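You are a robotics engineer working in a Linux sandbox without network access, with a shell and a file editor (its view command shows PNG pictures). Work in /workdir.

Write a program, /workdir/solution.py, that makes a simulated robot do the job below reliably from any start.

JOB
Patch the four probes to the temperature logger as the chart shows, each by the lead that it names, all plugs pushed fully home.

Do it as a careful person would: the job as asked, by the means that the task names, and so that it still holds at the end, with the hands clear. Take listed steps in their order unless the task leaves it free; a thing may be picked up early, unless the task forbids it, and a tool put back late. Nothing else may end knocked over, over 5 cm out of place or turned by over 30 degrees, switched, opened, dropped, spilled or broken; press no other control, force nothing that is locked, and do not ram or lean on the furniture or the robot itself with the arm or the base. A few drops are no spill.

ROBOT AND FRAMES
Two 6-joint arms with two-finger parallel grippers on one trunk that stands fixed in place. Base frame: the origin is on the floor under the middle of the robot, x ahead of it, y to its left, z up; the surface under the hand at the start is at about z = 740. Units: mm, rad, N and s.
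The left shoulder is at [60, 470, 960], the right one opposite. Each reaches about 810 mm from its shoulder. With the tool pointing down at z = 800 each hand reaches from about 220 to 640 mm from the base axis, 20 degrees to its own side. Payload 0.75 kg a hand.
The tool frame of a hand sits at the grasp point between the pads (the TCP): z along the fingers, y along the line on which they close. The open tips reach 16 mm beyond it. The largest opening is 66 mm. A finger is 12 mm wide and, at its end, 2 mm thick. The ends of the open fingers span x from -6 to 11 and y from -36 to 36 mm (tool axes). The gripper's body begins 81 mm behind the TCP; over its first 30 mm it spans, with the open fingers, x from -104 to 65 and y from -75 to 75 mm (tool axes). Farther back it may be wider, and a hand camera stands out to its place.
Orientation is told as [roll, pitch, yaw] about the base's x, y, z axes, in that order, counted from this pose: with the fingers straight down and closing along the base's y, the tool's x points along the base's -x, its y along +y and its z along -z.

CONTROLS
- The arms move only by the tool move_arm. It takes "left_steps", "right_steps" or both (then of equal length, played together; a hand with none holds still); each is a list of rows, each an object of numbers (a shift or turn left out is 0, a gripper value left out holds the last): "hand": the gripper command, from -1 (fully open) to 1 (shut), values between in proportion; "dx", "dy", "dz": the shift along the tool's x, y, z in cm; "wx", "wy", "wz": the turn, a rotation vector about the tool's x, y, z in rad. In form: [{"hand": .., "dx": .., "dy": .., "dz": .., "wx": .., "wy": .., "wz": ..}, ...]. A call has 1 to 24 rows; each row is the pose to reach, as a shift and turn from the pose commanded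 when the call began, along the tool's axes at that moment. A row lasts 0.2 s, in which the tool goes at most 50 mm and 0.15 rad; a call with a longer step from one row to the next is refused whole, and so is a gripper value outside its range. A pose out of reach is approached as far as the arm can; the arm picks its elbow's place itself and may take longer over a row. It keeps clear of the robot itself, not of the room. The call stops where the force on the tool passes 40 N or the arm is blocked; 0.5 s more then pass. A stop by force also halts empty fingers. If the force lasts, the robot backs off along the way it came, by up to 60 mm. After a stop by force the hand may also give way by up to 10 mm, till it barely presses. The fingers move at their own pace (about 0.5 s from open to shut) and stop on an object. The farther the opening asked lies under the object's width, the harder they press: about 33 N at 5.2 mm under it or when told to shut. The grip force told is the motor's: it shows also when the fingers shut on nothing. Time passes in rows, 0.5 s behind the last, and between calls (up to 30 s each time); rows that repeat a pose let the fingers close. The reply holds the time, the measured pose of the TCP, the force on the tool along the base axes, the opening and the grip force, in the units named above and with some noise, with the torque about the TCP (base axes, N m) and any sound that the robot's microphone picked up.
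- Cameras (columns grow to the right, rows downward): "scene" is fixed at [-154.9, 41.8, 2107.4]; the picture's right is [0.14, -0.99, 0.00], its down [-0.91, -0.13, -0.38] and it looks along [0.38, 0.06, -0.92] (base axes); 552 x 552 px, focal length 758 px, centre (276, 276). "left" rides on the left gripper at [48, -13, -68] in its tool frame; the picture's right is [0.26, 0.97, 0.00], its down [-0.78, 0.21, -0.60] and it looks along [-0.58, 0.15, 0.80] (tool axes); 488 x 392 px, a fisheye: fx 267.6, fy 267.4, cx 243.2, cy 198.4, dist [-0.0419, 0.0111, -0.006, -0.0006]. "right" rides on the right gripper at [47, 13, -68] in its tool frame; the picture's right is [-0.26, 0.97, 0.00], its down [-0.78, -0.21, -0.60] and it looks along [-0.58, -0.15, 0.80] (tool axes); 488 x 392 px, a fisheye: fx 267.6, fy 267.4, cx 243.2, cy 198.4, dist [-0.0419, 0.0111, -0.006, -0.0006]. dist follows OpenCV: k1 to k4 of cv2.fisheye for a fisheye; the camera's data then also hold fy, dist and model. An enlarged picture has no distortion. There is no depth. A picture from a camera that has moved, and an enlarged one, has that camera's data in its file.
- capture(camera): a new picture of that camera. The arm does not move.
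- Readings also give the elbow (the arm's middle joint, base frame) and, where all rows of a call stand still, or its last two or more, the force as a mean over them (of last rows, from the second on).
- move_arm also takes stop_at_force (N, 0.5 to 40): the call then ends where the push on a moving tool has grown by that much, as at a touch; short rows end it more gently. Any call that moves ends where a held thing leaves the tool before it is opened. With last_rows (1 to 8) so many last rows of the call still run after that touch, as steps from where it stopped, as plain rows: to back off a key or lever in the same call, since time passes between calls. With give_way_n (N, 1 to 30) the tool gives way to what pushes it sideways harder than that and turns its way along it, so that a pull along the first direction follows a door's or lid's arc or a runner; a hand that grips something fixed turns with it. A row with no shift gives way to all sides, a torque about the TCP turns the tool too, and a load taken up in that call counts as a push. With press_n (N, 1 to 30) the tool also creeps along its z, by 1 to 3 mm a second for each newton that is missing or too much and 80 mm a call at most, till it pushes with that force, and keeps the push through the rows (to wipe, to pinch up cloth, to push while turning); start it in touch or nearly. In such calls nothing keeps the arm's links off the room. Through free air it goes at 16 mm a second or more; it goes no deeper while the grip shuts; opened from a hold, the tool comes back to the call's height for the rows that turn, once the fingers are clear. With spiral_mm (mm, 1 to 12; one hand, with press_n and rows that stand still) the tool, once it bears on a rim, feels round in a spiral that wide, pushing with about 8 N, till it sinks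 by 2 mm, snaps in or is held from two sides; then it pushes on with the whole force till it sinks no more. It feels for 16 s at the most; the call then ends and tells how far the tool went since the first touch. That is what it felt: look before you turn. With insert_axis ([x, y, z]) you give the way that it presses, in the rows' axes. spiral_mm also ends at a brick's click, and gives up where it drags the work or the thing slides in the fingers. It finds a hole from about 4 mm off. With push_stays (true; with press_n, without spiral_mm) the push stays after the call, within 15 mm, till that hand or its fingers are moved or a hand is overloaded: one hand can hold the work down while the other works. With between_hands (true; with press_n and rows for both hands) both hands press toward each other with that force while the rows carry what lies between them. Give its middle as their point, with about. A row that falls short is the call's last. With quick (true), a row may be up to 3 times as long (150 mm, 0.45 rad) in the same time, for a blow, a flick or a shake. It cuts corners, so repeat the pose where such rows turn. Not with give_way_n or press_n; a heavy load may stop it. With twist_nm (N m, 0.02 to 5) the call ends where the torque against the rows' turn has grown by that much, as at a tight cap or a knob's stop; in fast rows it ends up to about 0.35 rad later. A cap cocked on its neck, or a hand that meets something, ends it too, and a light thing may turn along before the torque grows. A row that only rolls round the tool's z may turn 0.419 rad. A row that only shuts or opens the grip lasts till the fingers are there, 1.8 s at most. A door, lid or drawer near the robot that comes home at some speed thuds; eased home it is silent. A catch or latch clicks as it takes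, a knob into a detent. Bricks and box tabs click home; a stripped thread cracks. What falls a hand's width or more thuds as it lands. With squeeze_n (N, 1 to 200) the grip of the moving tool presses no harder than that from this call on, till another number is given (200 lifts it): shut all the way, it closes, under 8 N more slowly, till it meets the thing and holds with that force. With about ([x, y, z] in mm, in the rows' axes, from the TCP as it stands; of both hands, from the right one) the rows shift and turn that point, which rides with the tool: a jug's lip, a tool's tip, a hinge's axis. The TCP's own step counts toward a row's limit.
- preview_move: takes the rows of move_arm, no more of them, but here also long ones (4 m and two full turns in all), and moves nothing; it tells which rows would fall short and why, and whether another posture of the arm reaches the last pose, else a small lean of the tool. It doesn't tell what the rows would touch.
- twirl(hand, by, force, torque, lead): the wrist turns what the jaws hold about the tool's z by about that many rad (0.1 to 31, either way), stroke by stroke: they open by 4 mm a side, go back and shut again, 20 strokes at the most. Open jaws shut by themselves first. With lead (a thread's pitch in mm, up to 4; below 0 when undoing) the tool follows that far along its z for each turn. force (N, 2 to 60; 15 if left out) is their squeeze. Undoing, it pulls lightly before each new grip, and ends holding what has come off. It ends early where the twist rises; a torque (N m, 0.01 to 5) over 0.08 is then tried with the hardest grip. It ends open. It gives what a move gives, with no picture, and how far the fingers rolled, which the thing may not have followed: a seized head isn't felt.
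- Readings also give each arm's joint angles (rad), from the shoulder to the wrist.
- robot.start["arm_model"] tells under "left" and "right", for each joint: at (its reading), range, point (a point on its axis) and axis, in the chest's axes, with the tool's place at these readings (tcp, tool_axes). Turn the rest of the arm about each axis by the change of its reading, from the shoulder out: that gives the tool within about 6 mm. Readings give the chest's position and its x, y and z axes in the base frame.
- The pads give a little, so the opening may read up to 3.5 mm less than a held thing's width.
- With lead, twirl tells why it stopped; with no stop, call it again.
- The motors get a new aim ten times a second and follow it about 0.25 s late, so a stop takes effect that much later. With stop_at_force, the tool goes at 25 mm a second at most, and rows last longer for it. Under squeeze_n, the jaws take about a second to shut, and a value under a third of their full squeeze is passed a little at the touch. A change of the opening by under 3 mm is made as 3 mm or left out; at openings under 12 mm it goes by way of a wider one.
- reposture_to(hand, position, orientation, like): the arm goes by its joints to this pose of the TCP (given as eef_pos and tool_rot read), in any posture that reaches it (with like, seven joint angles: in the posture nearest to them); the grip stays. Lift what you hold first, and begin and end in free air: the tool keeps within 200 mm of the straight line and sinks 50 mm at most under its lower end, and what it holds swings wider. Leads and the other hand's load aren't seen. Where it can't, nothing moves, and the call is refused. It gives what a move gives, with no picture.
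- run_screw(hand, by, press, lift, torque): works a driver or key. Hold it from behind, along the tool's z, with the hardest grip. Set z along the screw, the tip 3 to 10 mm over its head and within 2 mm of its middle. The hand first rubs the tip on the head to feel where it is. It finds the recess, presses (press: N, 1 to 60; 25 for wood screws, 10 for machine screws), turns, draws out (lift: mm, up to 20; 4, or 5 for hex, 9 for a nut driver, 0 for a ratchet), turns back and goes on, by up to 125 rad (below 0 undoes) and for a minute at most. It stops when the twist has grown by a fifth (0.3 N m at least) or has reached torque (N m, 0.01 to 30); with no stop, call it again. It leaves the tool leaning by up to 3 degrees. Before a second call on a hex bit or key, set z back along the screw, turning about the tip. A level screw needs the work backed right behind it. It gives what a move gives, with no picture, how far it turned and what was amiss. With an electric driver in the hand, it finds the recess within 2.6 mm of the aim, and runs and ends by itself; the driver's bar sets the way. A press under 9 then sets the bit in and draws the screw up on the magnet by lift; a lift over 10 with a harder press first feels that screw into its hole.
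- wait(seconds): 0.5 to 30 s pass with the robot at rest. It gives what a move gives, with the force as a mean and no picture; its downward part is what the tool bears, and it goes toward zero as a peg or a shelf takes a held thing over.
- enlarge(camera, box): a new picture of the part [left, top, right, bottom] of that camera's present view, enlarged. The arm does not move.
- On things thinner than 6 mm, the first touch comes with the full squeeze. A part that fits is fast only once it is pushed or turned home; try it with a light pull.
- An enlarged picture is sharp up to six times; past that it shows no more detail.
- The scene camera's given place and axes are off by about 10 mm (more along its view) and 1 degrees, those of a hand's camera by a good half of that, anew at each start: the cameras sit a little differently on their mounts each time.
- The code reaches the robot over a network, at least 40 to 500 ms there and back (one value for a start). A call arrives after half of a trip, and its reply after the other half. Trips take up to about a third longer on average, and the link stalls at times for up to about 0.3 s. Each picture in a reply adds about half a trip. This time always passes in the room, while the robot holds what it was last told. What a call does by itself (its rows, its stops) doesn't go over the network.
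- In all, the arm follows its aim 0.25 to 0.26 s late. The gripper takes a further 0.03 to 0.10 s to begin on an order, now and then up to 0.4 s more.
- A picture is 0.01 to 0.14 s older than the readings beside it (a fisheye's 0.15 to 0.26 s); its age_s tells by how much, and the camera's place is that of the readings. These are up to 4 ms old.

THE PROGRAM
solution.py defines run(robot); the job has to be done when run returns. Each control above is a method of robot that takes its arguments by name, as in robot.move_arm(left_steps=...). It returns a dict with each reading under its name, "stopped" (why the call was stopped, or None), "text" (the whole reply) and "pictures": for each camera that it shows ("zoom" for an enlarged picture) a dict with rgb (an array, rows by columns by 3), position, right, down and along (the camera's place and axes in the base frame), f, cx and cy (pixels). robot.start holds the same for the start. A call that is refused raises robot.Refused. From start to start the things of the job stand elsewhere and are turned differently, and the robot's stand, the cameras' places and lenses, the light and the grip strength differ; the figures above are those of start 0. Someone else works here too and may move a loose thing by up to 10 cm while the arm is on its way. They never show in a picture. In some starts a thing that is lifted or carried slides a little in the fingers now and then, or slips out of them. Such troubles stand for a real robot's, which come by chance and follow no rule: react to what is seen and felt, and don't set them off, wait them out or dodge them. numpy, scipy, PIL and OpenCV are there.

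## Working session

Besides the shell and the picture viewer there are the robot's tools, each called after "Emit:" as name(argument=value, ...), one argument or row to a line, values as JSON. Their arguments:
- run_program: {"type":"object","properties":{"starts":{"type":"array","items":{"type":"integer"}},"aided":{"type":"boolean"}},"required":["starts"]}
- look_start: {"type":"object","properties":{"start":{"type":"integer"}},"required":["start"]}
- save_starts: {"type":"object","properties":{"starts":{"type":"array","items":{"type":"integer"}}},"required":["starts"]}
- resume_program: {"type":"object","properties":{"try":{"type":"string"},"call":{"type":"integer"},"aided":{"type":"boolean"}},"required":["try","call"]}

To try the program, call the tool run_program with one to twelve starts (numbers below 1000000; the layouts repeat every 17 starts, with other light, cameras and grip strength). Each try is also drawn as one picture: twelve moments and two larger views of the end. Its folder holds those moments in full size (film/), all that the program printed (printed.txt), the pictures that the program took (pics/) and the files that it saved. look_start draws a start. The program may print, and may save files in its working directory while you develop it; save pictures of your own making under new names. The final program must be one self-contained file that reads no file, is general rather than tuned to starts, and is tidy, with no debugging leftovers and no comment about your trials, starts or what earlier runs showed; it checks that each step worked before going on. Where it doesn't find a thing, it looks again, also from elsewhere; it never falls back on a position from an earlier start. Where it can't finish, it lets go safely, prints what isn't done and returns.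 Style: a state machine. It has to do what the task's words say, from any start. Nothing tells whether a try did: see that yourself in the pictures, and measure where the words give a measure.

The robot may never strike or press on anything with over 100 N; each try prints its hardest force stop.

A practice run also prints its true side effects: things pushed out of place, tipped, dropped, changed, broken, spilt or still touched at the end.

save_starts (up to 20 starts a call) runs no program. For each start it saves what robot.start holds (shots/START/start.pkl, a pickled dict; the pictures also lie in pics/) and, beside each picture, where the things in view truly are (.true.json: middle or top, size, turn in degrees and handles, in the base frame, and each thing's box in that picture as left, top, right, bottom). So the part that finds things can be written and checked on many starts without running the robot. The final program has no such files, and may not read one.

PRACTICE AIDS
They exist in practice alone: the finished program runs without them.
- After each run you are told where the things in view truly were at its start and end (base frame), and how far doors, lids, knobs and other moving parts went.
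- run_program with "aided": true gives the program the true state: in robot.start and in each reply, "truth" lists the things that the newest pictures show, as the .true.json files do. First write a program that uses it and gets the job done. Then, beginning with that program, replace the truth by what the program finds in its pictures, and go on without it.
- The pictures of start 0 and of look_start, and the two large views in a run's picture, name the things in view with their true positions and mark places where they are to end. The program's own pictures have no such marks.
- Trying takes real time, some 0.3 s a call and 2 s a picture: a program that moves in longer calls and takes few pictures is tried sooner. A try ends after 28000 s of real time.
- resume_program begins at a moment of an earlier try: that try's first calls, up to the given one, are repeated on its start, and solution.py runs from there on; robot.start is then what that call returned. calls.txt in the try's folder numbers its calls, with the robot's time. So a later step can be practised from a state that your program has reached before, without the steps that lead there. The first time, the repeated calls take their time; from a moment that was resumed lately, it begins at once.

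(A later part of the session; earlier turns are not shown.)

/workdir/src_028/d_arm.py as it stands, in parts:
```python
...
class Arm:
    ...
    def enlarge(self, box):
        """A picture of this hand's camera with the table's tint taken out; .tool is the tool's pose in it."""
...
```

```bash
cd /workdir && cp -r src src_029 && cp solution.py dev/final_030.py && cat runs/031_start2014/printed.txt && awk '{printf "%s:%s:%s ", $1,$2,substr($4,1,1)}' runs/031_start2014/calls.txt | fold -w 200; ls runs/031_start2014/film; cat src/d_arm.py
```

```text
chart: probe 1 - yellow - CH 3, probe 2 - red - CH 1, probe 3 - blue - CH 4, probe 4 - green - CH 2
grip: the blue cord lies over the yellow plug for socket 3 of the logger
grip: a move was stopped (stopped in row 3 (right hand): the force on the tool passed its limit at 93 N (the readings are from after the stop); the commanded pose is now the measured one)
grip: the yellow plug for socket 3 of the logger had to be drawn away from the box first
align: the yellow plug for socket 1 of the probe box has shifted in the fingers
align: the yellow plug for socket 1 of the probe box does not line up with its socket
all eight plugs are home
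1:2.6:m 2:2.7:e 3:3.1:e 4:5.1:m 5:5.2:e 6:5.6:e 7:7.8:m 8:10.4:m 9:10.5:e 10:10.9:e 11:13.4:m 12:16.9:m 13:17.0:e 14:17.4:e 15:20.9:m 16:24.0:m 17:24.1:e 18:24.5:e 19:27.6:m 20:30.7:m 21:30.8:e 22:31.
0:e 23:34.2:m 24:37.0:m 25:37.2:e 26:38.7:m 27:38.8:e 28:40.3:m 29:40.4:e 30:41.9:m 31:42.0:e 32:45.0:m 33:48.2:m 34:48.3:e 35:49.7:m 36:49.8:e 37:51.2:m 38:51.4:e 39:52.8:m 40:52.9:e 41:55.8:m 42:55.
9:e 43:56.2:e 44:57.9:m 45:58.0:e 46:58.2:e 47:58.7:e 48:58.9:e 49:65.5:m 50:65.6:e 51:66.0:e 52:68.1:m 53:68.2:e 54:69.4:m 55:71.0:m 56:71.2:e 57:72.3:m 58:72.5:e 59:73.8:m 60:75.1:m 61:76.1:m 62:77.
3:m 63:77.4:e 64:78.7:m 65:80.2:m 66:84.2:m 67:85.4:m 68:85.6:e 69:85.8:e 70:86.2:e 71:86.4:e 72:93.1:m 73:93.3:e 74:93.7:e 75:96.3:m 76:96.4:e 77:97.8:m 78:99.4:m 79:99.6:e 80:100.8:m 81:101.0:e 82:1
02.3:m 83:103.6:m 84:104.6:m 85:105.8:m 86:107.0:m 87:108.2:m 88:109.7:m 89:113.7:m 90:114.9:m 91:115.1:e 92:115.3:e 93:115.7:e 94:115.9:e 95:125.3:m 96:125.4:e 97:125.8:e 98:129.1:m 99:129.2:e 100:13
0.6:m 101:132.0:m 102:132.1:e 103:133.5:m 104:134.7:m 105:135.7:m 106:137.0:m 107:139.4:m 108:140.6:m 109:142.1:m 110:146.9:m 111:148.1:m 112:148.2:e 113:148.4:e 114:148.9:e 115:149.1:e 116:155.1:m 11
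7:155.2:e 118:155.5:e 119:156.9:m 120:157.1:e 121:158.4:m 122:160.3:m 123:160.4:e 124:162.0:m 125:163.2:m 126:163.3:e 127:163.5:e 128:167.6:m 129:167.7:e 130:168.1:e 131:169.5:m 132:169.6:e 133:171.0:
m 134:172.6:m 135:172.8:e 136:174.3:m 137:175.6:m 138:175.7:e 139:175.9:e 140:178.2:m 141:178.3:e 142:178.6:e 143:182.9:m 144:184.3:m 145:184.5:e 146:185.9:m 147:186.1:e 148:187.4:m 149:187.5:e 150:18
8.7:m 151:188.8:e 152:190.3:m 153:191.6:m 154:193.0:m 155:194.6:m 156:196.1:m 157:197.5:m 158:200.9:m 159:201.1:e 160:202.4:m 161:203.8:m 162:206.8:m 163:207.0:e 164:208.8:m 165:210.3:m 166:210.4:e 16
7:211.9:m 168:212.0:e 169:213.1:m 170:213.3:e 171:214.4:m 172:214.5:e 173:216.1:m 174:217.3:m 175:218.7:m 176:220.4:m 177:221.8:m 178:223.2:m 179:226.5:m 180:226.6:e 181:227.9:m 182:229.4:m 183:232.4:
m 184:233.8:m 185:233.9:e 186:234.1:e 187:234.6:e 188:234.8:e 189:240.9:m 190:241.0:e 191:241.4:e 192:243.0:m 193:243.1:e 194:244.5:m 195:246.3:m 196:246.4:e 197:247.8:m 198:249.0:m 199:250.0:m 200:25
1.3:m 201:251.4:e 202:251.6:e 203:254.1:m 204:255.7:m 205:256.9:m 206:258.4:m 207:262.2:m 208:263.4:m 209:263.5:e 210:263.7:e 211:264.2:e 212:264.4:e 213:270.6:m 214:270.8:e 215:271.1:e 216:272.8:m 21
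7:272.9:e 218:274.3:m 219:275.9:m 220:276.1:e 221:277.4:m 222:278.7:m 223:279.7:m 224:280.9:m 225:281.0:e 226:282.7:m 227:282.8:e 228:287.4:m 229:287.5:e 230:287.9:e 231:289.5:m 232:289.6:e 233:291.0:
m 234:292.6:m 235:292.8:e 236:294.1:m 237:295.2:m 238:296.2:m 239:297.4:m 240:297.5:e 241:299.2:m 242:299.4:e 243:301.6:m 244:301.8:e 245:302.1:e 246:306.2:m 247:307.6:m 248:307.7:e 249:309.2:m 250:30
9.3:e 251:310.5:m 252:310.6:e 253:311.7:m 254:311.8:e 255:313.4:m 256:314.6:m 257:315.8:m 258:317.3:m 259:318.5:m 260:319.9:m 261:322.6:m 262:322.7:e 263:324.0:m 264:325.4:m 265:328.3:m 266:328.4:e 26
7:332.5:m 268:334.1:m 269:335.3:m 270:336.8:m 271:340.8:m 272:342.0:m 273:342.2:e 274:342.4:e 275:342.8:e 276:343.0:e 277:348.3:m 278:348.4:e 279:348.8:e 280:350.2:m 281:350.3:e 282:351.7:m 283:353.4:
m 284:353.5:e 285:355.1:m 286:356.3:m 287:356.4:e 288:356.6:e 289:358.7:m 290:358.8:e 291:362.5:m 292:363.9:m 293:364.0:e 294:365.5:m 295:365.6:e 296:366.9:m 297:367.1:e 298:368.2:m 299:368.3:e 300:36
9.5:m 301:369.6:e 302:371.1:m 303:372.4:m 304:373.8:m 305:375.4:m 306:377.1:m 307:380.3:m 308:380.4:e 309:381.9:m 310:383.4:m 311:386.4:m 312:387.6:m 313:387.8:e 314:387.9:e 315:388.4:e 316:388.6:e 31
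7:396.0:m 318:396.1:e 319:396.5:e 320:398.6:m 321:398.8:e 322:400.2:m 323:401.8:m 324:402.0:e 325:403.3:m 326:404.6:m 327:405.6:m 328:406.8:m 329:406.9:e 330:407.1:e 331:411.5:m 332:411.6:e 333:411.9:
e 334:414.2:m 335:414.3:e 336:415.7:m 337:417.3:m 338:417.5:e 339:419.1:m 340:422.5:m 341:422.6:e 342:422.8:e 343:425.5:m 344:425.6:e 345:426.0:e 346:429.5:m 347:430.9:m 348:431.0:e 349:432.9:m 350:43
3.1:e 351:433.4:e 352:434.9:m 353:436.4:m 354:436.5:e 355:438.0:m 356:438.1:e 357:439.3:m 358:439.4:e 359:440.5:m 360:440.6:e 361:442.2:m 362:443.6:m 363:445.0:m 364:446.5:m 365:447.7:m 366:450.1:m 36
7:450.2:e 368:451.4:m 369:452.8:m 370:455.6:m 371:455.8:e 372:459.7:m 373:461.1:m 374:462.3:m 375:463.7:m 376:467.6:m 377:468.8:m 378:468.9:e 379:469.1:e 380:469.6:e 381:469.8:e 382:475.1:m 383:475.2:
e 384:475.6:e 385:477.0:m 386:477.1:e 387:478.6:m 388:480.2:m 389:480.3:e 390:481.7:m 391:482.9:m 392:483.0:e 393:483.2:e 394:485.5:m 395:485.6:e 396:489.3:m 397:490.8:m 398:490.9:e 399:492.4:m 400:49
2.5:e 401:493.6:m 402:493.8:e 403:494.9:m 404:495.1:e 405:496.2:m 406:496.3:e 407:498.1:m 408:499.9:m 409:500.0:e 410:501.9:m 411:503.3:m 412:503.4:e 413:504.9:m 414:505.0:e 415:506.4:m 416:506.5:e 41
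7:507.6:m 418:507.8:e 419:509.3:m 420:510.5:m 421:511.8:m 422:513.2:m 423:514.4:m 424:516.4:m 425:516.6:e 426:517.9:m 427:519.3:m 428:522.1:m 429:523.4:m 430:523.5:e 431:523.7:e 432:524.2:e 433:524.4:
e 434:529.1:m 435:529.2:e 436:529.6:e 437:531.0:m 438:531.1:e 439:532.5:m 440:534.2:m 441:534.3:e 442:535.6:m 443:536.9:m 444:537.0:e 445:537.2:e 446:541.5:m 447:541.6:e 448:542.0:e 449:543.4:m 450:54
3.5:e 451:544.7:m 452:546.3:m 453:546.4:e 454:548.0:m 455:549.2:m 456:549.4:e 457:549.6:e 458:551.8:m 459:552.0:e 460:552.3:e 461:556.2:m 462:557.6:m 463:557.8:e 464:559.2:m 465:559.4:e 466:560.7:m 46
7:560.8:e 468:562.0:m 469:562.1:e 470:563.6:m 471:564.9:m 472:566.4:m 473:567.8:m 474:569.2:m 475:570.6:m 476:573.4:m 477:573.5:e 478:574.9:m 479:576.3:m 480:579.3:m 481:579.4:e 482:580.9:m 483:582.3:
m 484:582.5:e 485:583.9:m 486:584.0:e 487:585.2:m 488:585.3:e 489:586.5:m 490:586.6:e 491:587.7:m 492:587.8:e 493:589.2:m 494:590.4:m 495:591.6:m 496:593.1:m 497:594.3:m 498:596.3:m 499:596.4:e 500:59
7.8:m 501:599.2:m 502:602.0:m 503:604.9:m 504:605.0:e 505:606.3:m 506:606.5:e 507:607.8:m 508:608.0:e 509:609.3:m 510:609.4:e 511:612.6:m 512:615.6:m 513:615.8:e 514:617.1:m 515:617.2:e 516:618.6:m 51
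7:618.8:e 518:620.1:m 519:620.2:e 520:623.2:m 00_0s.png
01_24s.png
02_51s.png
03_93s.png
04_125s.png
05_155s.png
06_193s.png
07_241s.png
08_306s.png
09_426s.png
10_529s.png
11_623s.png
# --------------------------------------------------------------------------- the arms

ROW_KEYS = ("dx", "dy", "dz", "wx", "wy", "wz")
DEAD_BAND = np.array([4.5, 4.3, 6.5, 2.0, 2.0, 3.5]) / 1000     # rad that a joint lags by friction,
LOADED_BAND = np.array([0, 0.015, 0, 0, 0, 0]) / 1000           # and more for each mm that the arm reaches out
LAG_FADES = 22.0                                                # s in which a joint creeps after its aim
STIFFNESS = np.array([80.0, 200, 200, 50, 110, 20]) * 1000      # N mm per rad
STAND_FRONT, STAND_TOP, STAND_POSTS = 178.0, 838.0, 400.0       # its x and z, and the y where the arms' posts begin


class Setback(Exception):
    """A step did not work; the state machine decides how to go on."""


def tool_pose(place, yaw=0.0, tilt=0.0, roll=0.0):
    """Fingers down, then tilted forward, rolled about the forward line and turned about the vertical."""
    return frame(place) @ turn(yaw * Z) @ turn(roll * X) @ turn(-tilt * Y) @ frame(axes=DOWN)


def play(plans, gap=None):
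    """Command equally long lists of poses, a row each, for one arm or both. Returns the last reply."""
    arms = list(plans)
    for first in range(0, len(plans[arms[0]]), 24):
        parts = {arm: plans[arm][first:first + 24] for arm in arms}
        reply = arms[0].robot.move_arm(**{f"{arm.name}_steps": arm.rows(parts[arm], gap) for arm in arms})
        if "out of reach" in reply["text"]:
            reply = dict(reply, stopped=reply["stopped"] or "a pose is out of reach")
        for arm in arms:
            arm.moved(reply, parts[arm][-1])
        if reply["stopped"]:
            break
    return reply


def go(routes, gap=None, step=40.0):
    """Move one arm or both through free air, by way of equally many poses."""
    plans = {arm: [arm.aim] for arm in routes}
    for ends in zip(*routes.values()):
        legs = [(arm, plans[arm][-1], end) for arm, end in zip(routes, ends)]
        count = max(len(arm.path(start, end, step)) for arm, start, end in legs)
        for arm, start, end in legs:
            plans[arm] += arm.path(start, end, step, count)
    count = max(map(len, plans.values())) + 1
    reply = play({arm: (aims + aims[-1:] * count)[1:count] for arm, aims in plans.items()}, gap)
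    if reply["stopped"]:
        raise Setback(f"a move was stopped ({reply['stopped']})")


def off_stand(points):
    """How far points are from the space that the robot keeps free round its stand and its shoulders."""
    top = np.where(np.abs(points[:, 1]) > STAND_POSTS, STAND_TOP + 70, STAND_TOP)
    return np.maximum(points[:, 0] - STAND_FRONT, points[:, 2] - top).min()


class Arm:
    """One arm with its gripper and camera. Poses are in the base frame as this arm reads it."""

    def __init__(self, robot, name):
        self.robot, self.name, self.side = robot, name, 1 if name == "left" else -1
        start = robot.start
        chest = frame(start["chest position"], np.transpose(start["chest axes"]))
        self.linkage = Linkage(start["arm_model"][name], chest)
        self.read(start)
        self.aim = self.pose
        self.lag = self.sag = np.zeros(6)   # what the joints are behind their aims, by friction and otherwise
        self.lens = {key: value for key, value in start["pictures"][name].items() if key != "rgb"}
        self.lens_size = np.array(start["pictures"][name]["rgb"].shape[1::-1])
        self.mount = inv(self.pose) @ View(self.lens).pose
        self.fix = np.eye(4)                # how the camera truly sits on its mount
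        self.skew = np.eye(4)               # how much farther it is turned than it reads when the arm is at its perch
        self.balance = np.ones(3)           # gains that turn the table grey
        self.bias = 2.8 * unit(TIP_Z * Z - self.mount[:3, 3])   # blur shrinks a plug, so it looks farther off
        self.floor = TABLE_Z + PLUG_HALF[2]                     # the height that this arm reads for a lying plug
        self.boxes = {}                     # by their paleness, where this arm has seen them

    @property
    def table(self):
        """The table's height as this arm reads it."""
        return self.boxes[self.side > 0].pose[2, 3] - SOCKET_Z

    @property
    def face(self):
        """The x of the boxes' faces as this arm reads it."""
        return min(box.pose[0, 3] for box in self.boxes.values())

    @property
    def middle(self):
        """The y of the middle of all sockets as this arm reads it."""
        return np.mean([box.pose[1, 3] for box in self.boxes.values()])

    @property
    def band(self):
        return DEAD_BAND + LOADED_BAND * norm((self.pose[:3, 3] - self.linkage.points[1])[:2])

    def clearance(self, points):
        return min(box.distances(points).min() for box in self.boxes.values())

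    def read(self, reply):
        def value(key):
            return np.array(reply[f"{self.name}_{key}"], float)

        self.pose = frame(value("eef_pos"), Rotation.from_euler("xyz", value("tool_rot")).as_matrix() @ DOWN)
        self.gap, self.force, self.time = float(value("finger_gap")), value("ft_force"), reply["t"]

    def rows(self, aims, gap):
        steps = [inv(self.aim) @ aim for aim in aims]
        hand = {} if gap is None else {"hand": float(np.clip(1 - 2 * gap / FULL_GAP, -1, 1))}
        return [dict(zip(ROW_KEYS, map(float, np.r_[step[:3, 3] / 10, rotvec(step)])), **hand) for step in steps]

    def moved(self, reply, aim):
        """Take in a move's readings, and reckon how far each joint now lags behind its aim."""
        poses, then = [self.aim, aim, self.pose], self.time
        self.read(reply)
        joints = [self.linkage.solve(pose) for pose in poses + [self.pose]]
        self.aim = self.pose if reply["stopped"] else aim
        if reply["stopped"] or any(angles is None for angles in joints):
            self.lag = self.sag = np.zeros(6)
            return
        asked, made = joints[1] - joints[0], joints[3] - joints[2]
        lag = self.lag * np.exp(-max(self.time - then - 3, 0) / LAG_FADES) + asked - made
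        self.lag = np.where(np.abs(made) > 0.02, np.sign(made), np.clip(lag / self.band, -1, 1)) * self.band
        self.sag = joints[1] - joints[3] - self.lag

    def angles(self, pose):
        nearest = self.linkage.drawn_in(pose)
        joints = self.linkage.solve(nearest)
        if joints is None or gap_between(nearest, pose)[0] > 15:
            raise Setback("a pose is out of reach")
        return joints

    def ease(self, pose, gap=None):
        """The least angle that a pose leaves to a joint's stop, a straight wrist or (at 50 mm a rad) the stand."""
        joints = self.linkage.solve(pose)
        if joints is None:
            return -1.0
        hull = apply(pose, gripper_hull(round(self.gap if gap is None else gap)))
        return min(self.linkage.slack(joints), joints[4] - 0.2, off_stand(hull) / 50)

    def path(self, start, end, step, count=1):
        """Rows along a straight line; the tool turns the way its joints would take it."""
        first, last = self.angles(start), self.angles(end)
        distance, angle = gap_between(start, end)
        count = int(np.ceil(max(distance / step, angle / 0.11, np.abs(last - first).max() / 0.2, count)))
        while True:
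            aims = [start]
            for share in np.arange(1, count) / count:
                axes = self.linkage.forward(first + share * (last - first))[0][:3, :3]
                aims.append(self.linkage.drawn_in(frame(start[:3, 3] + share * (end - start)[:3, 3], axes)))
            aims.append(end)
            if all(np.all(np.less(gap_between(a, b), (48, 0.14))) for a, b in zip(aims, aims[1:])):
                return aims[1:]
            count += 2

    def go(self, *poses, gap=None, step=40.0):
        go({self: poses}, gap, step)

    def shift_aim(self, change, step=8.0):
        """Move the aim of each joint by an angle."""
        aim = self.angles(self.aim)
        end = self.linkage.forward(aim + change)[0] @ inv(self.linkage.forward(aim)[0]) @ self.aim
        return play({self: self.path(self.aim, end, step) + [end]})

    def slopes(self, point):
        """How the tool turns, and a point of it shifts, with each joint."""
        _, slopes = self.linkage.forward(self.angles(self.pose))
        slopes[3:] += np.cross(slopes[:3].T, self.pose[:3, :3] @ point).T
        return slopes

    def creep(self, target, point, way):
        """A short, exact move of a point of the tool; along way it may be less exact.

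        A joint's aim leads by what friction holds back. That is least certain where a joint turns
        back, so the three heavy joints stay still when the others can do nearly as well.
        """
        weights = np.diag([70.0] * 3 + [1.0] * 3)
        weights[3:, 3:] -= 0.6 * np.outer(way, way)
        effects = weights @ self.slopes(point)
        wanted = effects @ (self.angles(target) - self.angles(self.pose))
        plans = []
        for heavy in product((False, True), repeat=3):
            moving, step = np.r_[heavy, [True] * 3], np.zeros(6)
            step[moving] = np.linalg.lstsq(effects[:, moving], wanted, rcond=None)[0]
            doubt = moving * np.where(step * self.lag > 0, 0.001, 0.003) * norm(effects, axis=0)
            plans.append((np.hypot(norm(effects @ step - wanted), norm(doubt)), step, moving))
        _, step, moving = min(plans, key=lambda plan: plan[0])
        lead = self.band * np.clip(step * norm(effects, axis=0) / 0.4, -1, 1)
        reply = self.shift_aim(moving * (step + lead - self.lag))
        if reply["stopped"]:
            raise Setback(f"a move was stopped ({reply['stopped']})")

    def press(self, target, point, way, force):
        """Move along way to a pose, and aim so far beyond it that a point of the tool pushes with a force."""
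        wanted, slopes, sag = self.angles(target), self.slopes(point)[3:], self.sag
        lead = self.band * np.clip((wanted - self.angles(frame(-3 * way) @ target)) / 0.002, -1, 1)
        reply = self.shift_aim(wanted + sag + lead + force @ slopes / STIFFNESS - self.angles(self.aim), 4)
        if not reply["stopped"]:
            self.sag = sag
        return reply

    def set_gap(self, gap):
        play({self: [self.aim] * 2}, gap)

    def look(self, points, margin=0.0, skew=np.eye(4)):
        """An enlarged picture of the given points and a margin (mm) round them."""
        camera = View(self.lens)
        camera.pose = self.pose @ self.mount @ self.fix @ skew
        points = np.reshape(points, (-1, 3))
        pixels = camera.project(points)
        pad = margin * camera.focal[0] / norm(points - camera.eye, axis=1, keepdims=True)
        low = np.clip((pixels - pad).min(0), 0, self.lens_size - 60)
        view = self.enlarge(np.r_[low, np.clip((pixels + pad).max(0), low + 60, self.lens_size)])
        view.pose = view.pose @ skew
        return view

    def enlarge(self, box):
        """A picture of this hand's camera with the table's tint taken out; .tool is the tool's pose in it."""
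        reply = self.robot.enlarge(camera=self.name, box=[int(side) for side in box])
        view = View(reply["pictures"]["zoom"], self.fix)
        view.tool, view.gap = view.pose @ inv(self.mount @ self.fix), self.gap
        tint = table_tint(view, self.boxes.values())
        self.balance = self.balance if tint is None else tint
        view.rgb = view.rgb * self.balance.astype(np.float32)
        return view
```

View /workdir/runs/031_start2014/film.png

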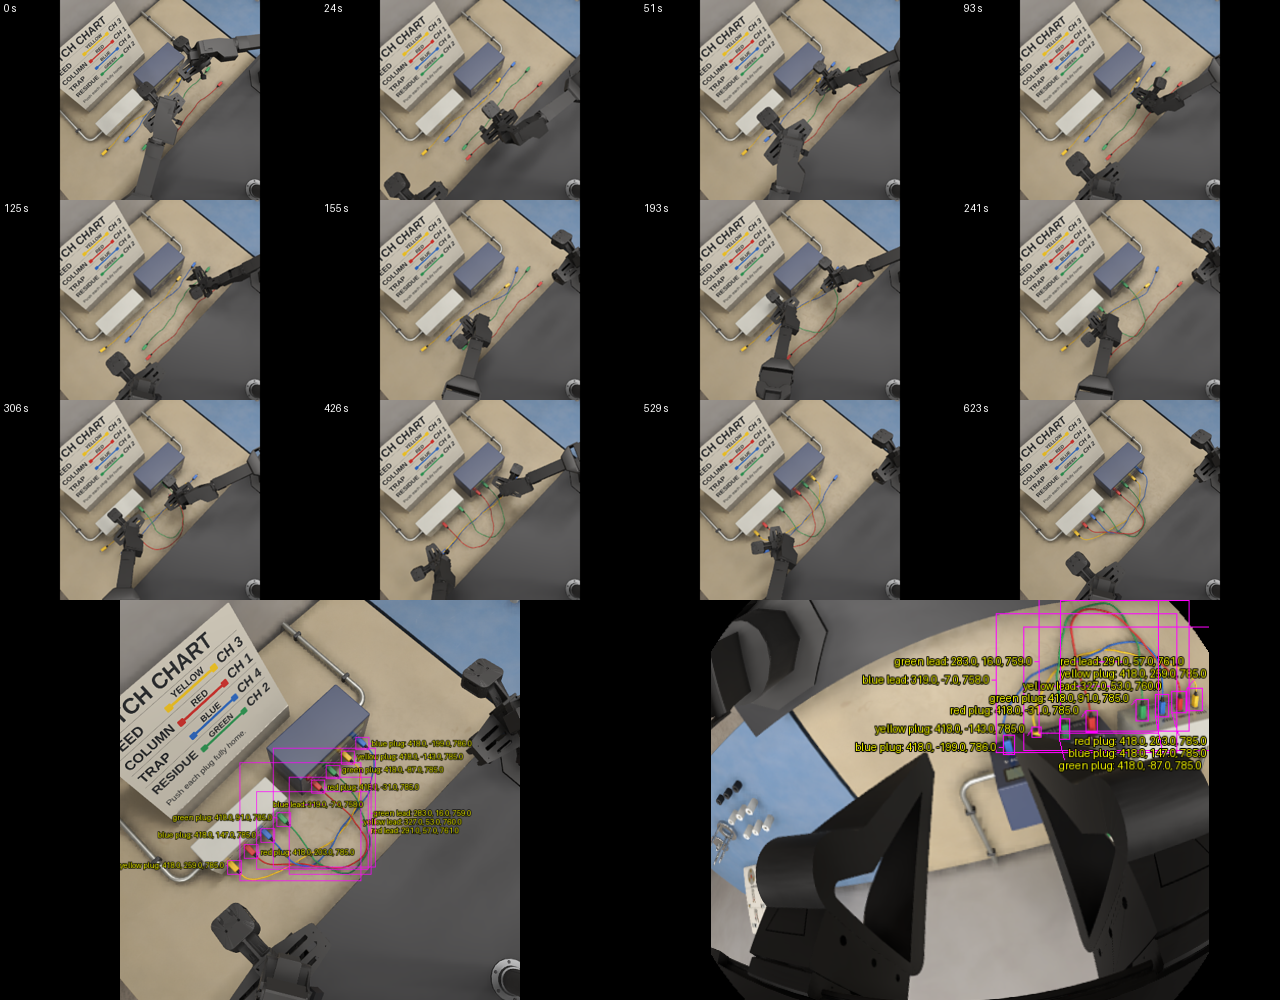

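```bash
cd /workdir && python3 dev/build.py && cat dev/tail.py && cat dev/lg.py && cat src/g_plan.py
```

```text
import sys, os, pickle, json, time; sys.path.insert(0,'/workdir/dev')
from logger import Logged
np.set_printoptions(precision=3,suppress=True,linewidth=170)
_run=run
_out=open('debug.txt','w')
def log(*a): print(f'[{_rb.n}]',*[round(float(x),2) if isinstance(x,(float,np.floating)) else x.round(1) if isinstance(x,np.ndarray) else x for x in a],file=_out,flush=True)
def note(tag,data): _rb.note(tag,data)
class _P(pickle.Pickler):
    def persistent_id(s,o):
        if o is _rb: return 'robot'
        if isinstance(o,type) and globals().get(o.__name__) is o and o.__module__==__name__: return 'cls:'+o.__name__
class _U(pickle.Unpickler):
    def persistent_load(s,p): return _rb if p=='robot' else globals()[p[4:]]
def _wrap(name):
    fn=getattr(Job,name)
    def state(self):
        import gzip
        os.makedirs('states',exist_ok=True)
        keep={m:m.rgb for m in self.maps.values()}
        for m in keep: m.rgb=m.rgb.clip(0,255).astype(np.uint8)[:1,:1]
        with gzip.open(f'states/{_rb.n}_{name}.pkl','wb',1) as f: _P(f).dump(self)
        for m in keep: m.rgb=keep[m]
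        return fn(self)
    setattr(Job,name,state)
if 'Job' in globals():
    for _s in State:
        if _s.name!='DONE': _wrap(_s.name.lower())
def load_job(path):
    import gzip
    with gzip.open(path,'rb') as f: return _U(f).load()
def run(robot):
    global _rb
    _rb=Logged(robot)
    if RESUME:
        job=load_job(RESUME); n,name=os.path.basename(RESUME)[:-4].split('_',1); _rb.n=int(n)
        if 'resumed' in globals(): return resumed(job)
        return job.run(State[name.upper()])
    _run(_rb)
import re,sys
# lg.py run a b [exclude regex]
ex=sys.argv[4] if len(sys.argv)>4 else 'found|lying|ring|seen|APPROACH|GRIP|RECOVER|LIFT|BRING'
for l in open(f'/workdir/runs/{sys.argv[1]}/debug.txt'):
    m=re.match(r'\[(\d+)\]',l)
    if m and int(sys.argv[2])<=int(m[1])<=int(sys.argv[3]) and not re.search(ex,l): print(re.sub(r' +',' ',l.strip().replace(' plug for socket','').replace(' of the',''))[:120])
# --------------------------------------------------------------------------- planning grips and places

TILT = 0.40                 # the hand leans back from the pin by this much, to stay clear of the box's face
TILTS = (0.27, TILT, 0.55)  # the steepest reaches farthest
ALONG = -3.0                # mm from the middle of a plug toward its pin where the fingertips take it
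PIN_TIP = (PLUG_HALF[0] + PIN_LENGTH) * X
EASE = 0.08                 # rad that a planned pose must leave to every joint
WIDE = 34.0                 # the opening with which a hand comes up to a plug
CRAMPED = 65.0              # a plug that lies nearer to a box's face is hard to grip under a seated one
BOOT_ALONG = -28.0          # where the fingertips take a plug that lies too close to a box to get round its body
LOOPS_REACH = 260.0         # how far to the side of the middle of all sockets a plug is clear of the seated leads
MOST_APART = 470.0          # the two plugs of a lead, with some slack left in its cord
MOST_COST = 45.0            # of a grip that is worth trying; the fingers would meet a box in a worse one
HOVER = 100.0               # mm back along the fingers from where a plug is looked at first

# tool is the hand's pose in the levelled plug's frame. A rolled hand's lower finger meets the table early, so
# it stays back by rise (mm) till the fingers have closed from gap to snug.
# A flipped grip is from the pin's side; like one by the boot, it only serves to move the plug.
Grip = namedtuple("Grip", "tool gap snug rise flipped by_boot cost")


def grip_pose(along=ALONG, deep=3.3, tilt=TILT, roll=0.0, yaw=0.0):
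    """The hand in a plug's frame, with the fingertips deep (mm) past the plug's axis."""
    return (frame(along * X) @ turn(yaw * Z) @ turn(roll * X) @ tool_pose(-deep * Z, 0, tilt)
            @ frame([-0.5, 0, -TIP_Z]))


def grip_figures(held):
    """For a plug's pose in the tool: how far along it the fingertips are, how deep, and the hand's tilt."""
    along = apply(inv(held), [0.5, 0, TIP_Z])[0]
    return np.array([along, TIP_Z - held[2, 3] - along * held[2, 0], np.arcsin(held[2, 0])])


def well_held(held):
    """Whether a plug can be put in as it is held; one that is off the middle has a cord pinched beside it."""
    along, deep, tilt = grip_figures(held)
    return -12 < along < 9 and deep > -0.5 and tilt < 0.8 and abs(held[1, 3]) < 3.2


def untwisted(held):
    """A plug's pose in the tool, rolled about its pin till it is square to the pads; and the roll taken out."""
    pin = held[:3, 0]
    up = unit(np.cross(pin, Y * np.sign(held[1, 1])))
    square = frame(held[:3, 3], np.stack([pin, np.cross(up, pin), up], 1))
    return square, np.arctan2(held[:3, 1] @ up, held[:3, 2] @ up)


def between_pads(held, gap):
    """How a plug comes to lie in the tool, as untwisted gives it; a wide gap means a grip across its edges."""
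    square, twist = untwisted(held)
    square[:3, 0], square[1, 3] = unit(square[:3, 0] * (1 - Y)), 0
    most = max(gap - 13.3, 0) / 8
    return untwisted(square)[0], float(np.clip(twist, -most, most))


def backed(tool, distance):
    return tool @ frame(-distance * Z)


def levelled(plug):
    return frame(plug[:3, 3]) @ turn(heading(plug) * Z)


def before(socket, standoff, roll=0.0):
    """The pose of a plug whose tip stands off a socket by so many mm."""
    return socket @ frame(-PIN_TIP - standoff * X) @ turn(roll * X)


def insertion_roll(arm, socket, pale, held):
    """The least roll about the pin with which an arm can push a held plug home; None if there is none."""
    top = arm.boxes[pale].high[2]
    for roll in sorted(np.arange(-0.7, 0.71, 0.05), key=abs):
        hull = apply(before(np.eye(4), -PIN_LENGTH, roll) @ inv(held), gripper_hull(13))
        tools = [raised(before(socket, standoff, roll), up) @ inv(held) for standoff, up in ((25, 45), (-22, 0))]
        if np.all((hull[:, 0] < -1) | (hull[:, 2] > top + 2)) and all(arm.ease(tool, 13) > EASE for tool in tools):
            return roll
    return None


def as_carried(along, tilt):
    """A plug's pose in the tool after a planned grip: the cord's pull takes some of the tilt out."""
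    return inv(grip_pose(along + 2, 4.5, tilt - 0.11))


def unwound(arm, tool, yaw):
    """Whether the wrist gets from the heading 0 to a pose by turning through yaw, not the other way round."""
    straight = arm.linkage.solve(tool_pose(tool[:3, 3]))
    return straight is None or abs(arm.angles(tool)[5] - straight[5] - arm.side * yaw) < 2.5


def plan_grip(arm, plug, side, obstacles, suits, clutter=np.zeros((2, 0, 3)), shun=()):
    """The best grip on a lying plug; side is 1 for a lead's left end. None if it is out of reach.

    suits(along, tilt) tells whether a grip will do for putting the plug in; clutter holds the points
    of other leads and those of their plugs alone, shun the grips that have failed.
    """
    yaw = wrapped(heading(plug), side * np.pi / 2)
    level = levelled(plug)
    clutter = [apply(inv(level), points) for points in clutter]
    clearance = min(block.distances(plug[:3, 3]) for block in obstacles)
    near = clearance < 130 or plug[0, 3] < STAND_FRONT + 100
    holds = [*product(ALONG + np.array([0, -4, 4, 8]), (11, 6), (False, True))]
    holds += [(BOOT_ALONG, spare, False) for spare in (11, 6) if clearance < 28]
    choices = []
    for flipped, skew, tilt, roll in product((0, 1), (0, -0.25, 0.25), TILTS,
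                                             np.arange(-0.6, 0.61, 0.1) if near else (0, -0.2, 0.2, -0.4, 0.4)):
        cost = 12 * flipped + 8 * abs(skew) + 10 * abs(tilt - TILT) + 3 * abs(roll) + 12 * roll ** 2
        choices.append((cost, flipped, skew - side * np.pi * flipped, tilt, roll))
    best = None
    for base, flipped, skew, tilt, roll in sorted(choices):
        if best and base >= best.cost:
            break
        tool = level @ grip_pose(0, 2, tilt, roll, skew)
        if arm.ease(tool, 0) < 0 or arm.ease(backed(tool, 50), WIDE) < EASE or not unwound(arm, tool, yaw + skew):
            continue
        for along, spare, high in holds:
            by_boot = bool(along == BOOT_ALONG)
            width = 6.5 if by_boot else 14 + 7 * abs(np.sin(roll)) + 10 * abs(np.sin(skew))
            gap, snug = width + spare, width + 2.5
            sink = (snug / 2 + 1) * abs(np.sin(roll)) + 5 * np.sin(tilt) + (4.7 if high else 1.0)
            over = sink + snug / 2 * abs(np.sin(roll)) - 2 * PLUG_HALF[2] - 0.5     # the upper finger, over the top
            grip = grip_pose(-along if flipped and not by_boot else along, (PLUG_HALF[2] - sink) / np.cos(roll),
                             tilt, roll, skew)
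            ease = arm.ease(level @ grip, gap)
            if ease < EASE:
                continue
            offsets = (apply(turn(-skew * Z), points - apply(grip, TIP_Z * Z))[:, :2] for points in clutter)
            under, lumps = (min(np.all(np.abs(offset) < (7, gap / 2 + 3.5), 1).sum(), 120) for offset in offsets)
            hull = gripper_hull(round(gap))
            room = np.min([block.distances(apply(level @ grip, hull)) for block in obstacles], 0)
            lack = np.maximum(np.clip(0.15 * (TIP_Z - hull[:, 2]), 1, 12) - room, 0)
            squeeze = np.max(lack * np.where(hull[:, 2] > 0, 3.5, 1 + lack / 12))
            cost = (base + 0.12 * abs(along - ALONG) + 0.4 * (11 - spare) + high * (2 + 20 * abs(roll))
                    + under * (0.03 if high else 0.15) + 0.15 * lumps + 1.5 * squeeze + 12 * max(over, 0)
                    + 25 * max(0.22 - ease, 0) + (2 if by_boot else 6 * (not flipped and not suits(along, tilt)))
                    + 3 * sum(np.exp(-np.dot(gap_between(grip, failed), (0.25, 6))) for failed in shun))
            if best is None or cost < best.cost:
                best = Grip(grip, gap, snug, (gap - snug) / 2 * abs(np.tan(roll)), bool(flipped), by_boot, cost)
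    return best


def cord_grip(arm, spots):
    """The first of some spots on a cord that a hand can take, and the hand's pose for it; None if there is none."""
    for spot in spots:
        yaw = wrapped(2 * heading(spot), arm.side) / 2
        tool = frame([*spot[:2, 3], arm.floor - PLUG_HALF[2]]) @ grip_pose(0, -1, 0.15, 0, yaw)
        if (arm.clearance(apply(tool, gripper_hull(round(WIDE)))) > 12 and arm.clearance(spot[None, :3, 3]) > CRAMPED
                and spot[0, 3] > arm.face - TABLE_DEPTH + 25
                and min(arm.ease(backed(tool, back), WIDE) for back in (0, 60)) > EASE):
            return spot, tool
    return None


def way_out(arm, place, room=85.0):
    """The shift that takes a place so far (mm) from the boxes, but not up to the stand or the table's edge."""
    return X * (max(min(place[0], arm.face - room), STAND_FRONT + 80, arm.face - TABLE_DEPTH + 80) - place[0])


def first_easy(arm, poses, gap=None, otherwise=None):
    """The first of some poses that an arm reaches with ease, or else the easiest that it reaches at all."""
    best = 0.0, otherwise
    for pose in poses:
        best = max(best, (arm.ease(pose, gap), pose), key=lambda choice: choice[0])
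        if best[0] > EASE:
            break
    if best[1] is None:
        raise Setback("a pose is out of reach")
    return best[1]


def lookout(arm, place, tilt):
    """A pose for a picture, drawn toward the arm's shoulder as far as need be."""
    homeward = np.array([200, arm.side * 380, place[2]]) - place
    return first_easy(arm, (tool_pose(place + share * homeward, 0, tilt) for share in np.arange(0, 1.01, 0.1)))


def free_spot(arm, end, mate, clutter, plugs):
    """Where an arm can lay the plug that it holds so that it can be gripped well for its socket.

    That is best to the side of all sockets, with the cord drawn out (bent, it pushes its plugs about)
    and not over other loose plugs.
    """
    here = end.place
    anchor = here - MOST_APART * end.side * Y if mate.place is None else mate.place
    spots = grid(arm.face - np.arange(100, TABLE_DEPTH - 79, 12), here[1] + np.arange(-300, 301, 12), [arm.floor])
    room = cKDTree(clutter[:, :2]).query(spots[:, :2], distance_upper_bound=40)[0]
    spans, span = norm(spots - anchor, axis=1), max(norm(here - anchor), MOST_APART)
    inward = np.maximum(LOOPS_REACH - end.side * (spots[:, 1] - arm.middle), 0)
    costs = (norm(spots - here, axis=1) / 60 + np.maximum(40 - room, 0) / 6 + inward / (10 if end.in_the_way else 60)
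             + np.maximum(span - 20 - spans, 0) / 20 + bool(mate.home or mate.holder) * np.maximum(spans - span, 0))
    for place in plugs:
        ahead, beside = np.sum((place - spots) * (anchor - spots), 1), np.cross(place - spots, anchor - spots)[:, 2]
        costs += (ahead > 0) * np.maximum(30 - np.abs(beside) / (spans + 1), 0) / 10
    for spot in spots[np.argsort(costs)]:
        away = np.arctan2(*(spot - anchor)[1::-1])
        for yaw in sorted(end.side * np.radians([80, 55, 30]), key=lambda yaw: abs(wrapped(yaw - away))):
            plug = frame(spot) @ turn(yaw * Z)
            takes = [backed(plug @ grip_pose(along), back) for along in (ALONG, 30) for back in (0, HOVER)]
            if (all(arm.ease(raised(plug @ inv(end.held), up)) > EASE for up in (0, 60))
                    and all(end.arm.ease(pose, WIDE) > 2 * EASE for pose in takes)):
                return plug
    raise Setback("there is no free place to lay a plug down")
```

Emit:
run_program(
  starts=[2014],
)

```text
start 2014: the program ran to its end; ended at 658 s after 553 calls; force stops 0; side effects: none; picture: runs/032_start2014/film.png
truly, at the start (base frame, mm): yellow lead middle [394.0, 99.0, 744.0]; yellow plug middle [399.0, 367.0, 747.0], turned -165.0 degrees; yellow plug middle [396.0, -168.0, 749.0], turned 6.0 degrees; red lead middle [225.0, -38.0, 743.0]; red plug middle [227.0, 232.0, 747.0], turned -160.0 degrees; red plug middle [222.0, -308.0, 747.0], turned -134.0 degrees; blue lead middle [383.0, -24.0, 744.0]; blue plug middle [367.0, 246.0, 747.0], turned 11.0 degrees; blue plug middle [403.0, -293.0, 747.0], turned -89.0 degrees; green lead middle [300.0, -58.0, 743.0]; green plug middle [275.0, 211.0, 747.0], turned -103.0 degrees; green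 plug middle [325.0, -326.0, 747.0], turned -71.0 degrees
truly, at the end (base frame, mm): yellow lead middle [327.0, 60.0, 764.0]; yellow plug middle [418.0, 259.0, 786.0], turned 90.0 degrees; yellow plug middle [417.0, -143.0, 786.0], turned 89.0 degrees; red lead middle [287.0, 87.0, 759.0]; red plug middle [418.0, 203.0, 785.0], turned -105.0 degrees; red plug middle [418.0, -31.0, 785.0], turned 99.0 degrees; blue lead middle [308.0, -33.0, 758.0]; blue plug middle [418.0, 147.0, 785.0], turned 178.0 degrees; blue plug middle [417.0, -199.0, 786.0], turned 18.0 degrees; green lead middle [283.0, 18.0, 761.0]; green plug middle [418.0, 91.0, 785.0], turned -168.0 degrees; green plug middle [417.0, -87.0, 786.0], turned -3.0 degrees
chart: probe 1 - yellow - CH 3, probe 2 - red - CH 1, probe 3 - blue - CH 4, probe 4 - green - CH 2
grip: the blue plug for socket 3 of the probe box is no longer where it was
grip: the blue plug for socket 3 of the probe box is no longer where it was
grip: the blue plug for socket 3 of the probe box is no longer where it was
grip: the blue plug for socket 3 of the probe box is no longer where it was
all eight plugs are home
```

```bash
cd /workdir && ls runs/031_start2014/pics | grep png | sed -n 1,60p | tr '\n' ' '; cat runs/031_start2014/pics/$(ls runs/031_start2014/pics | grep json | sed -n 40p); cat > solution.py <<'E'
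def run(robot):
    print(robot.start["text"])
    import cv2
    for cam in ("scene", "right"):
        r = robot.capture(camera=cam)
    robot.enlarge(camera="right", box=[130, 90, 330, 290])
E
```

```text
000_left.png 000_right.png 000_scene.png 002_zoom.png 003_zoom.png 006_zoom.png 007_zoom.png 011_zoom.png 012_zoom.png 016_zoom.png 017_zoom.png 021_zoom.png 022_zoom.png 026_zoom.png 027_zoom.png 031_zoom.png 033_zoom.png 035_zoom.png 037_zoom.png 041_zoom.png 043_zoom.png 046_zoom.png 048_zoom.png 050_zoom.png 051_zoom.png 054_zoom.png 055_zoom.png 056_zoom.png 057_zoom.png 060_zoom.png 061_zoom.png 063_zoom.png 067_zoom.png 069_zoom.png 075_zoom.png 081_zoom.png 082_zoom.png 083_zoom.png 084_zoom.png 087_zoom.png 088_zoom.png 090_zoom.png 094_zoom.png 096_zoom.png 108_zoom.png 109_zoom.png 110_zoom.png 111_zoom.png 114_zoom.png 115_zoom.png 117_zoom.png 121_zoom.png 133_zoom.png 134_zoom.png 135_zoom.png 136_zoom.png 139_zoom.png 140_zoom.png 142_zoom.png 145_zoom.png {"position": [293.7, -39.1, 879.1], "right": [0.8341, 0.2206, 0.5056], "down": [-0.3041, -0.5806, 0.7552], "along": [0.4602, -0.7837, -0.4172], "f": 707.8, "cx": 242.7, "cy": 491.3, "age_s": 0.232}
```

Emit:
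resume_program(
  try="031_start2014",
  call=85,
)

```text
start 2014: the program ran to its end; ended at 106 s after 3 calls; force stops 0; side effects: yellow lead b is still touched; picture: runs/033_start2014/film.png
truly, at the start (base frame, mm): yellow lead middle [394.0, 99.0, 744.0]; yellow plug middle [399.0, 367.0, 747.0], turned -165.0 degrees; yellow plug middle [396.0, -168.0, 749.0], turned 6.0 degrees; red lead middle [225.0, -38.0, 743.0]; red plug middle [227.0, 232.0, 747.0], turned -160.0 degrees; red plug middle [222.0, -308.0, 747.0], turned -134.0 degrees; blue lead middle [383.0, -24.0, 744.0]; blue plug middle [367.0, 246.0, 747.0], turned 11.0 degrees; blue plug middle [403.0, -293.0, 747.0], turned -89.0 degrees; green lead middle [300.0, -58.0, 743.0]; green plug middle [275.0, 211.0, 747.0], turned -103.0 degrees; green plug middle [325.0, -326.0, 747.0], turned -71.0 degrees
truly, at the end (base frame, mm): yellow lead middle [395.0, 98.0, 743.0]; yellow plug middle [399.0, 367.0, 747.0], turned 113.0 degrees; yellow plug middle [410.0, -166.0, 748.0], turned 112.0 degrees; red lead middle [225.0, -38.0, 743.0]; red plug middle [227.0, 232.0, 747.0], turned -160.0 degrees; red plug middle [222.0, -308.0, 747.0], turned -134.0 degrees; blue lead middle [383.0, -25.0, 744.0]; blue plug middle [367.0, 245.0, 747.0], turned 51.0 degrees; blue plug middle [403.0, -294.0, 747.0], turned 60.0 degrees; green lead middle [300.0, -58.0, 743.0]; green plug middle [275.0, 211.0, 747.0], turned -103.0 degrees; green plug middle [325.0, -326.0, 747.0], turned -71.0 degrees; patch chart middle [705.0, 80.0, 903.0], turned -88.0 degrees
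t: 105.8
left_eef_pos: [185.5, 286.7, 1130.1]
left_tool_rot: [-0.01, -0.124, 0.0]
left_ft_force: [1.0, -0.5, 0.4]
left_mean force: [0.8, -0.65, 0.25]
left_torque: [0.0, -0.02, 0.0]
left_finger_gap: 65.9
left_grasp_force: 0.1
left_joint angles: [1.063, -0.473, 0.0, 1.794, -0.103, 1.749, 1.038]
left_elbow: [18.9, 543.1, 1254.1]
right_eef_pos: [393.6, -147.9, 758.1]
right_tool_rot: [0.466, -0.498, -1.33]
right_ft_force: [-3.2, -1.8, 7.2]
right_mean force: [-3.38, -2.23, 7.17]
right_torque: [-0.08, 0.03, -0.15]
right_finger_gap: 5.3
right_grasp_force: 25.9
right_joint angles: [1.038, 0.744, 0.0, 1.676, -0.88, 0.932, 2.868]
right_elbow: [185.1, -256.9, 1140.2]
right joints allow a turn about the tool's z of: [0.175, -5.934]
chest position: [-0.1, -0.1, 960.1]
chest axes: [[1.0, 0.0, 0.0001], [0.0, 1.0, 0.0], [-0.0001, 0.0, 1.0]]
```

Emit:
resume_program(
  try="031_start2014",
  call=86,
)

```text
start 2014: the program ran to its end; ended at 108 s after 3 calls; force stops 1, the hardest at 93 N; side effects: yellow lead b is still touched; yellow lead is still touched; picture: runs/034_start2014/film.png
truly, at the start (base frame, mm): yellow lead middle [394.0, 99.0, 744.0]; yellow plug middle [399.0, 367.0, 747.0], turned -165.0 degrees; yellow plug middle [396.0, -168.0, 749.0], turned 6.0 degrees; red lead middle [225.0, -38.0, 743.0]; red plug middle [227.0, 232.0, 747.0], turned -160.0 degrees; red plug middle [222.0, -308.0, 747.0], turned -134.0 degrees; blue lead middle [383.0, -24.0, 744.0]; blue plug middle [367.0, 246.0, 747.0], turned 11.0 degrees; blue plug middle [403.0, -293.0, 747.0], turned -89.0 degrees; green lead middle [300.0, -58.0, 743.0]; green plug middle [275.0, 211.0, 747.0], turned -103.0 degrees; green plug middle [325.0, -326.0,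 747.0], turned -71.0 degrees
truly, at the end (base frame, mm): yellow lead middle [392.0, 97.0, 743.0]; yellow plug middle [414.0, 367.0, 747.0], turned 97.0 degrees; yellow plug middle [405.0, -171.0, 750.0], turned 109.0 degrees; red lead middle [225.0, -38.0, 743.0]; red plug middle [227.0, 232.0, 747.0], turned -160.0 degrees; red plug middle [222.0, -308.0, 747.0], turned -134.0 degrees; blue lead middle [378.0, -24.0, 744.0]; blue plug middle [362.0, 245.0, 747.0], turned 41.0 degrees; blue plug middle [399.0, -292.0, 747.0], turned 36.0 degrees; green lead middle [300.0, -58.0, 743.0]; green plug middle [275.0, 211.0, 747.0], turned -103.0 degrees; green plug middle [325.0, -326.0, 747.0], turned -71.0 degrees; patch chart middle [705.0, 80.0, 903.0], turned -88.0 degrees
t: 107.0
left_eef_pos: [185.5, 286.7, 1130.1]
left_tool_rot: [-0.01, -0.124, 0.0]
left_ft_force: [0.9, -0.5, 0.3]
left_torque: [-0.01, 0.0, -0.04]
left_finger_gap: 65.9
left_grasp_force: 0.0
left_joint angles: [1.063, -0.473, 0.0, 1.794, -0.103, 1.749, 1.038]
left_elbow: [18.8, 543.2, 1254.2]
right_eef_pos: [388.5, -148.7, 757.1]
right_tool_rot: [0.464, -0.496, -1.344]
right_ft_force: [-1.6, -1.4, 1.4]
right_torque: [0.06, -0.1, 0.02]
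right_finger_gap: 0.0
right_grasp_force: 22.1
right_joint angles: [1.045, 0.744, 0.0, 1.684, -0.871, 0.937, 2.885]
right_elbow: [184.0, -256.0, 1140.8]
right joints allow a turn about the tool's z of: [0.175, -5.934]
chest position: [0.0, -0.1, 960.1]
chest axes: [[1.0, 0.0, 0.0], [0.0, 1.0, 0.0], [0.0, 0.0, 1.0]]
heard: thud
stops so far: 1, the hardest at 93 N
stopped in row 3 (right hand): the force on the tool passed its limit at 93 N (the readings are from after the stop); the commanded pose is now the measured one
```

```bash
cd /workdir && ls runs/033_start2014/pics runs/034_start2014/pics && python3 - <<'E'
import cv2,glob,numpy as np
ims=[]
for d in ('033','034'):
    fs=sorted(glob.glob(f'runs/{d}_start2014/pics/*.png'))[-3:]
    row=[]
    for f in fs:
        im=cv2.imread(f); k=500/max(im.shape[:2]); im=cv2.resize(im,None,fx=k,fy=k); o=np.zeros((500,500,3),np.uint8); o[:im.shape[0],:im.shape[1]]=im; row.append(o)
    ims.append(np.hstack(row))
cv2.imwrite('dev/o.png',np.vstack(ims))
E
```

```text
runs/033_start2014/pics:
103_scene.json
103_scene.png
104_right.json
104_right.png
105_zoom.json
105_zoom.png

runs/034_start2014/pics:
104_scene.json
104_scene.png
105_right.json
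105_right.png
106_zoom.json
106_zoom.png
```

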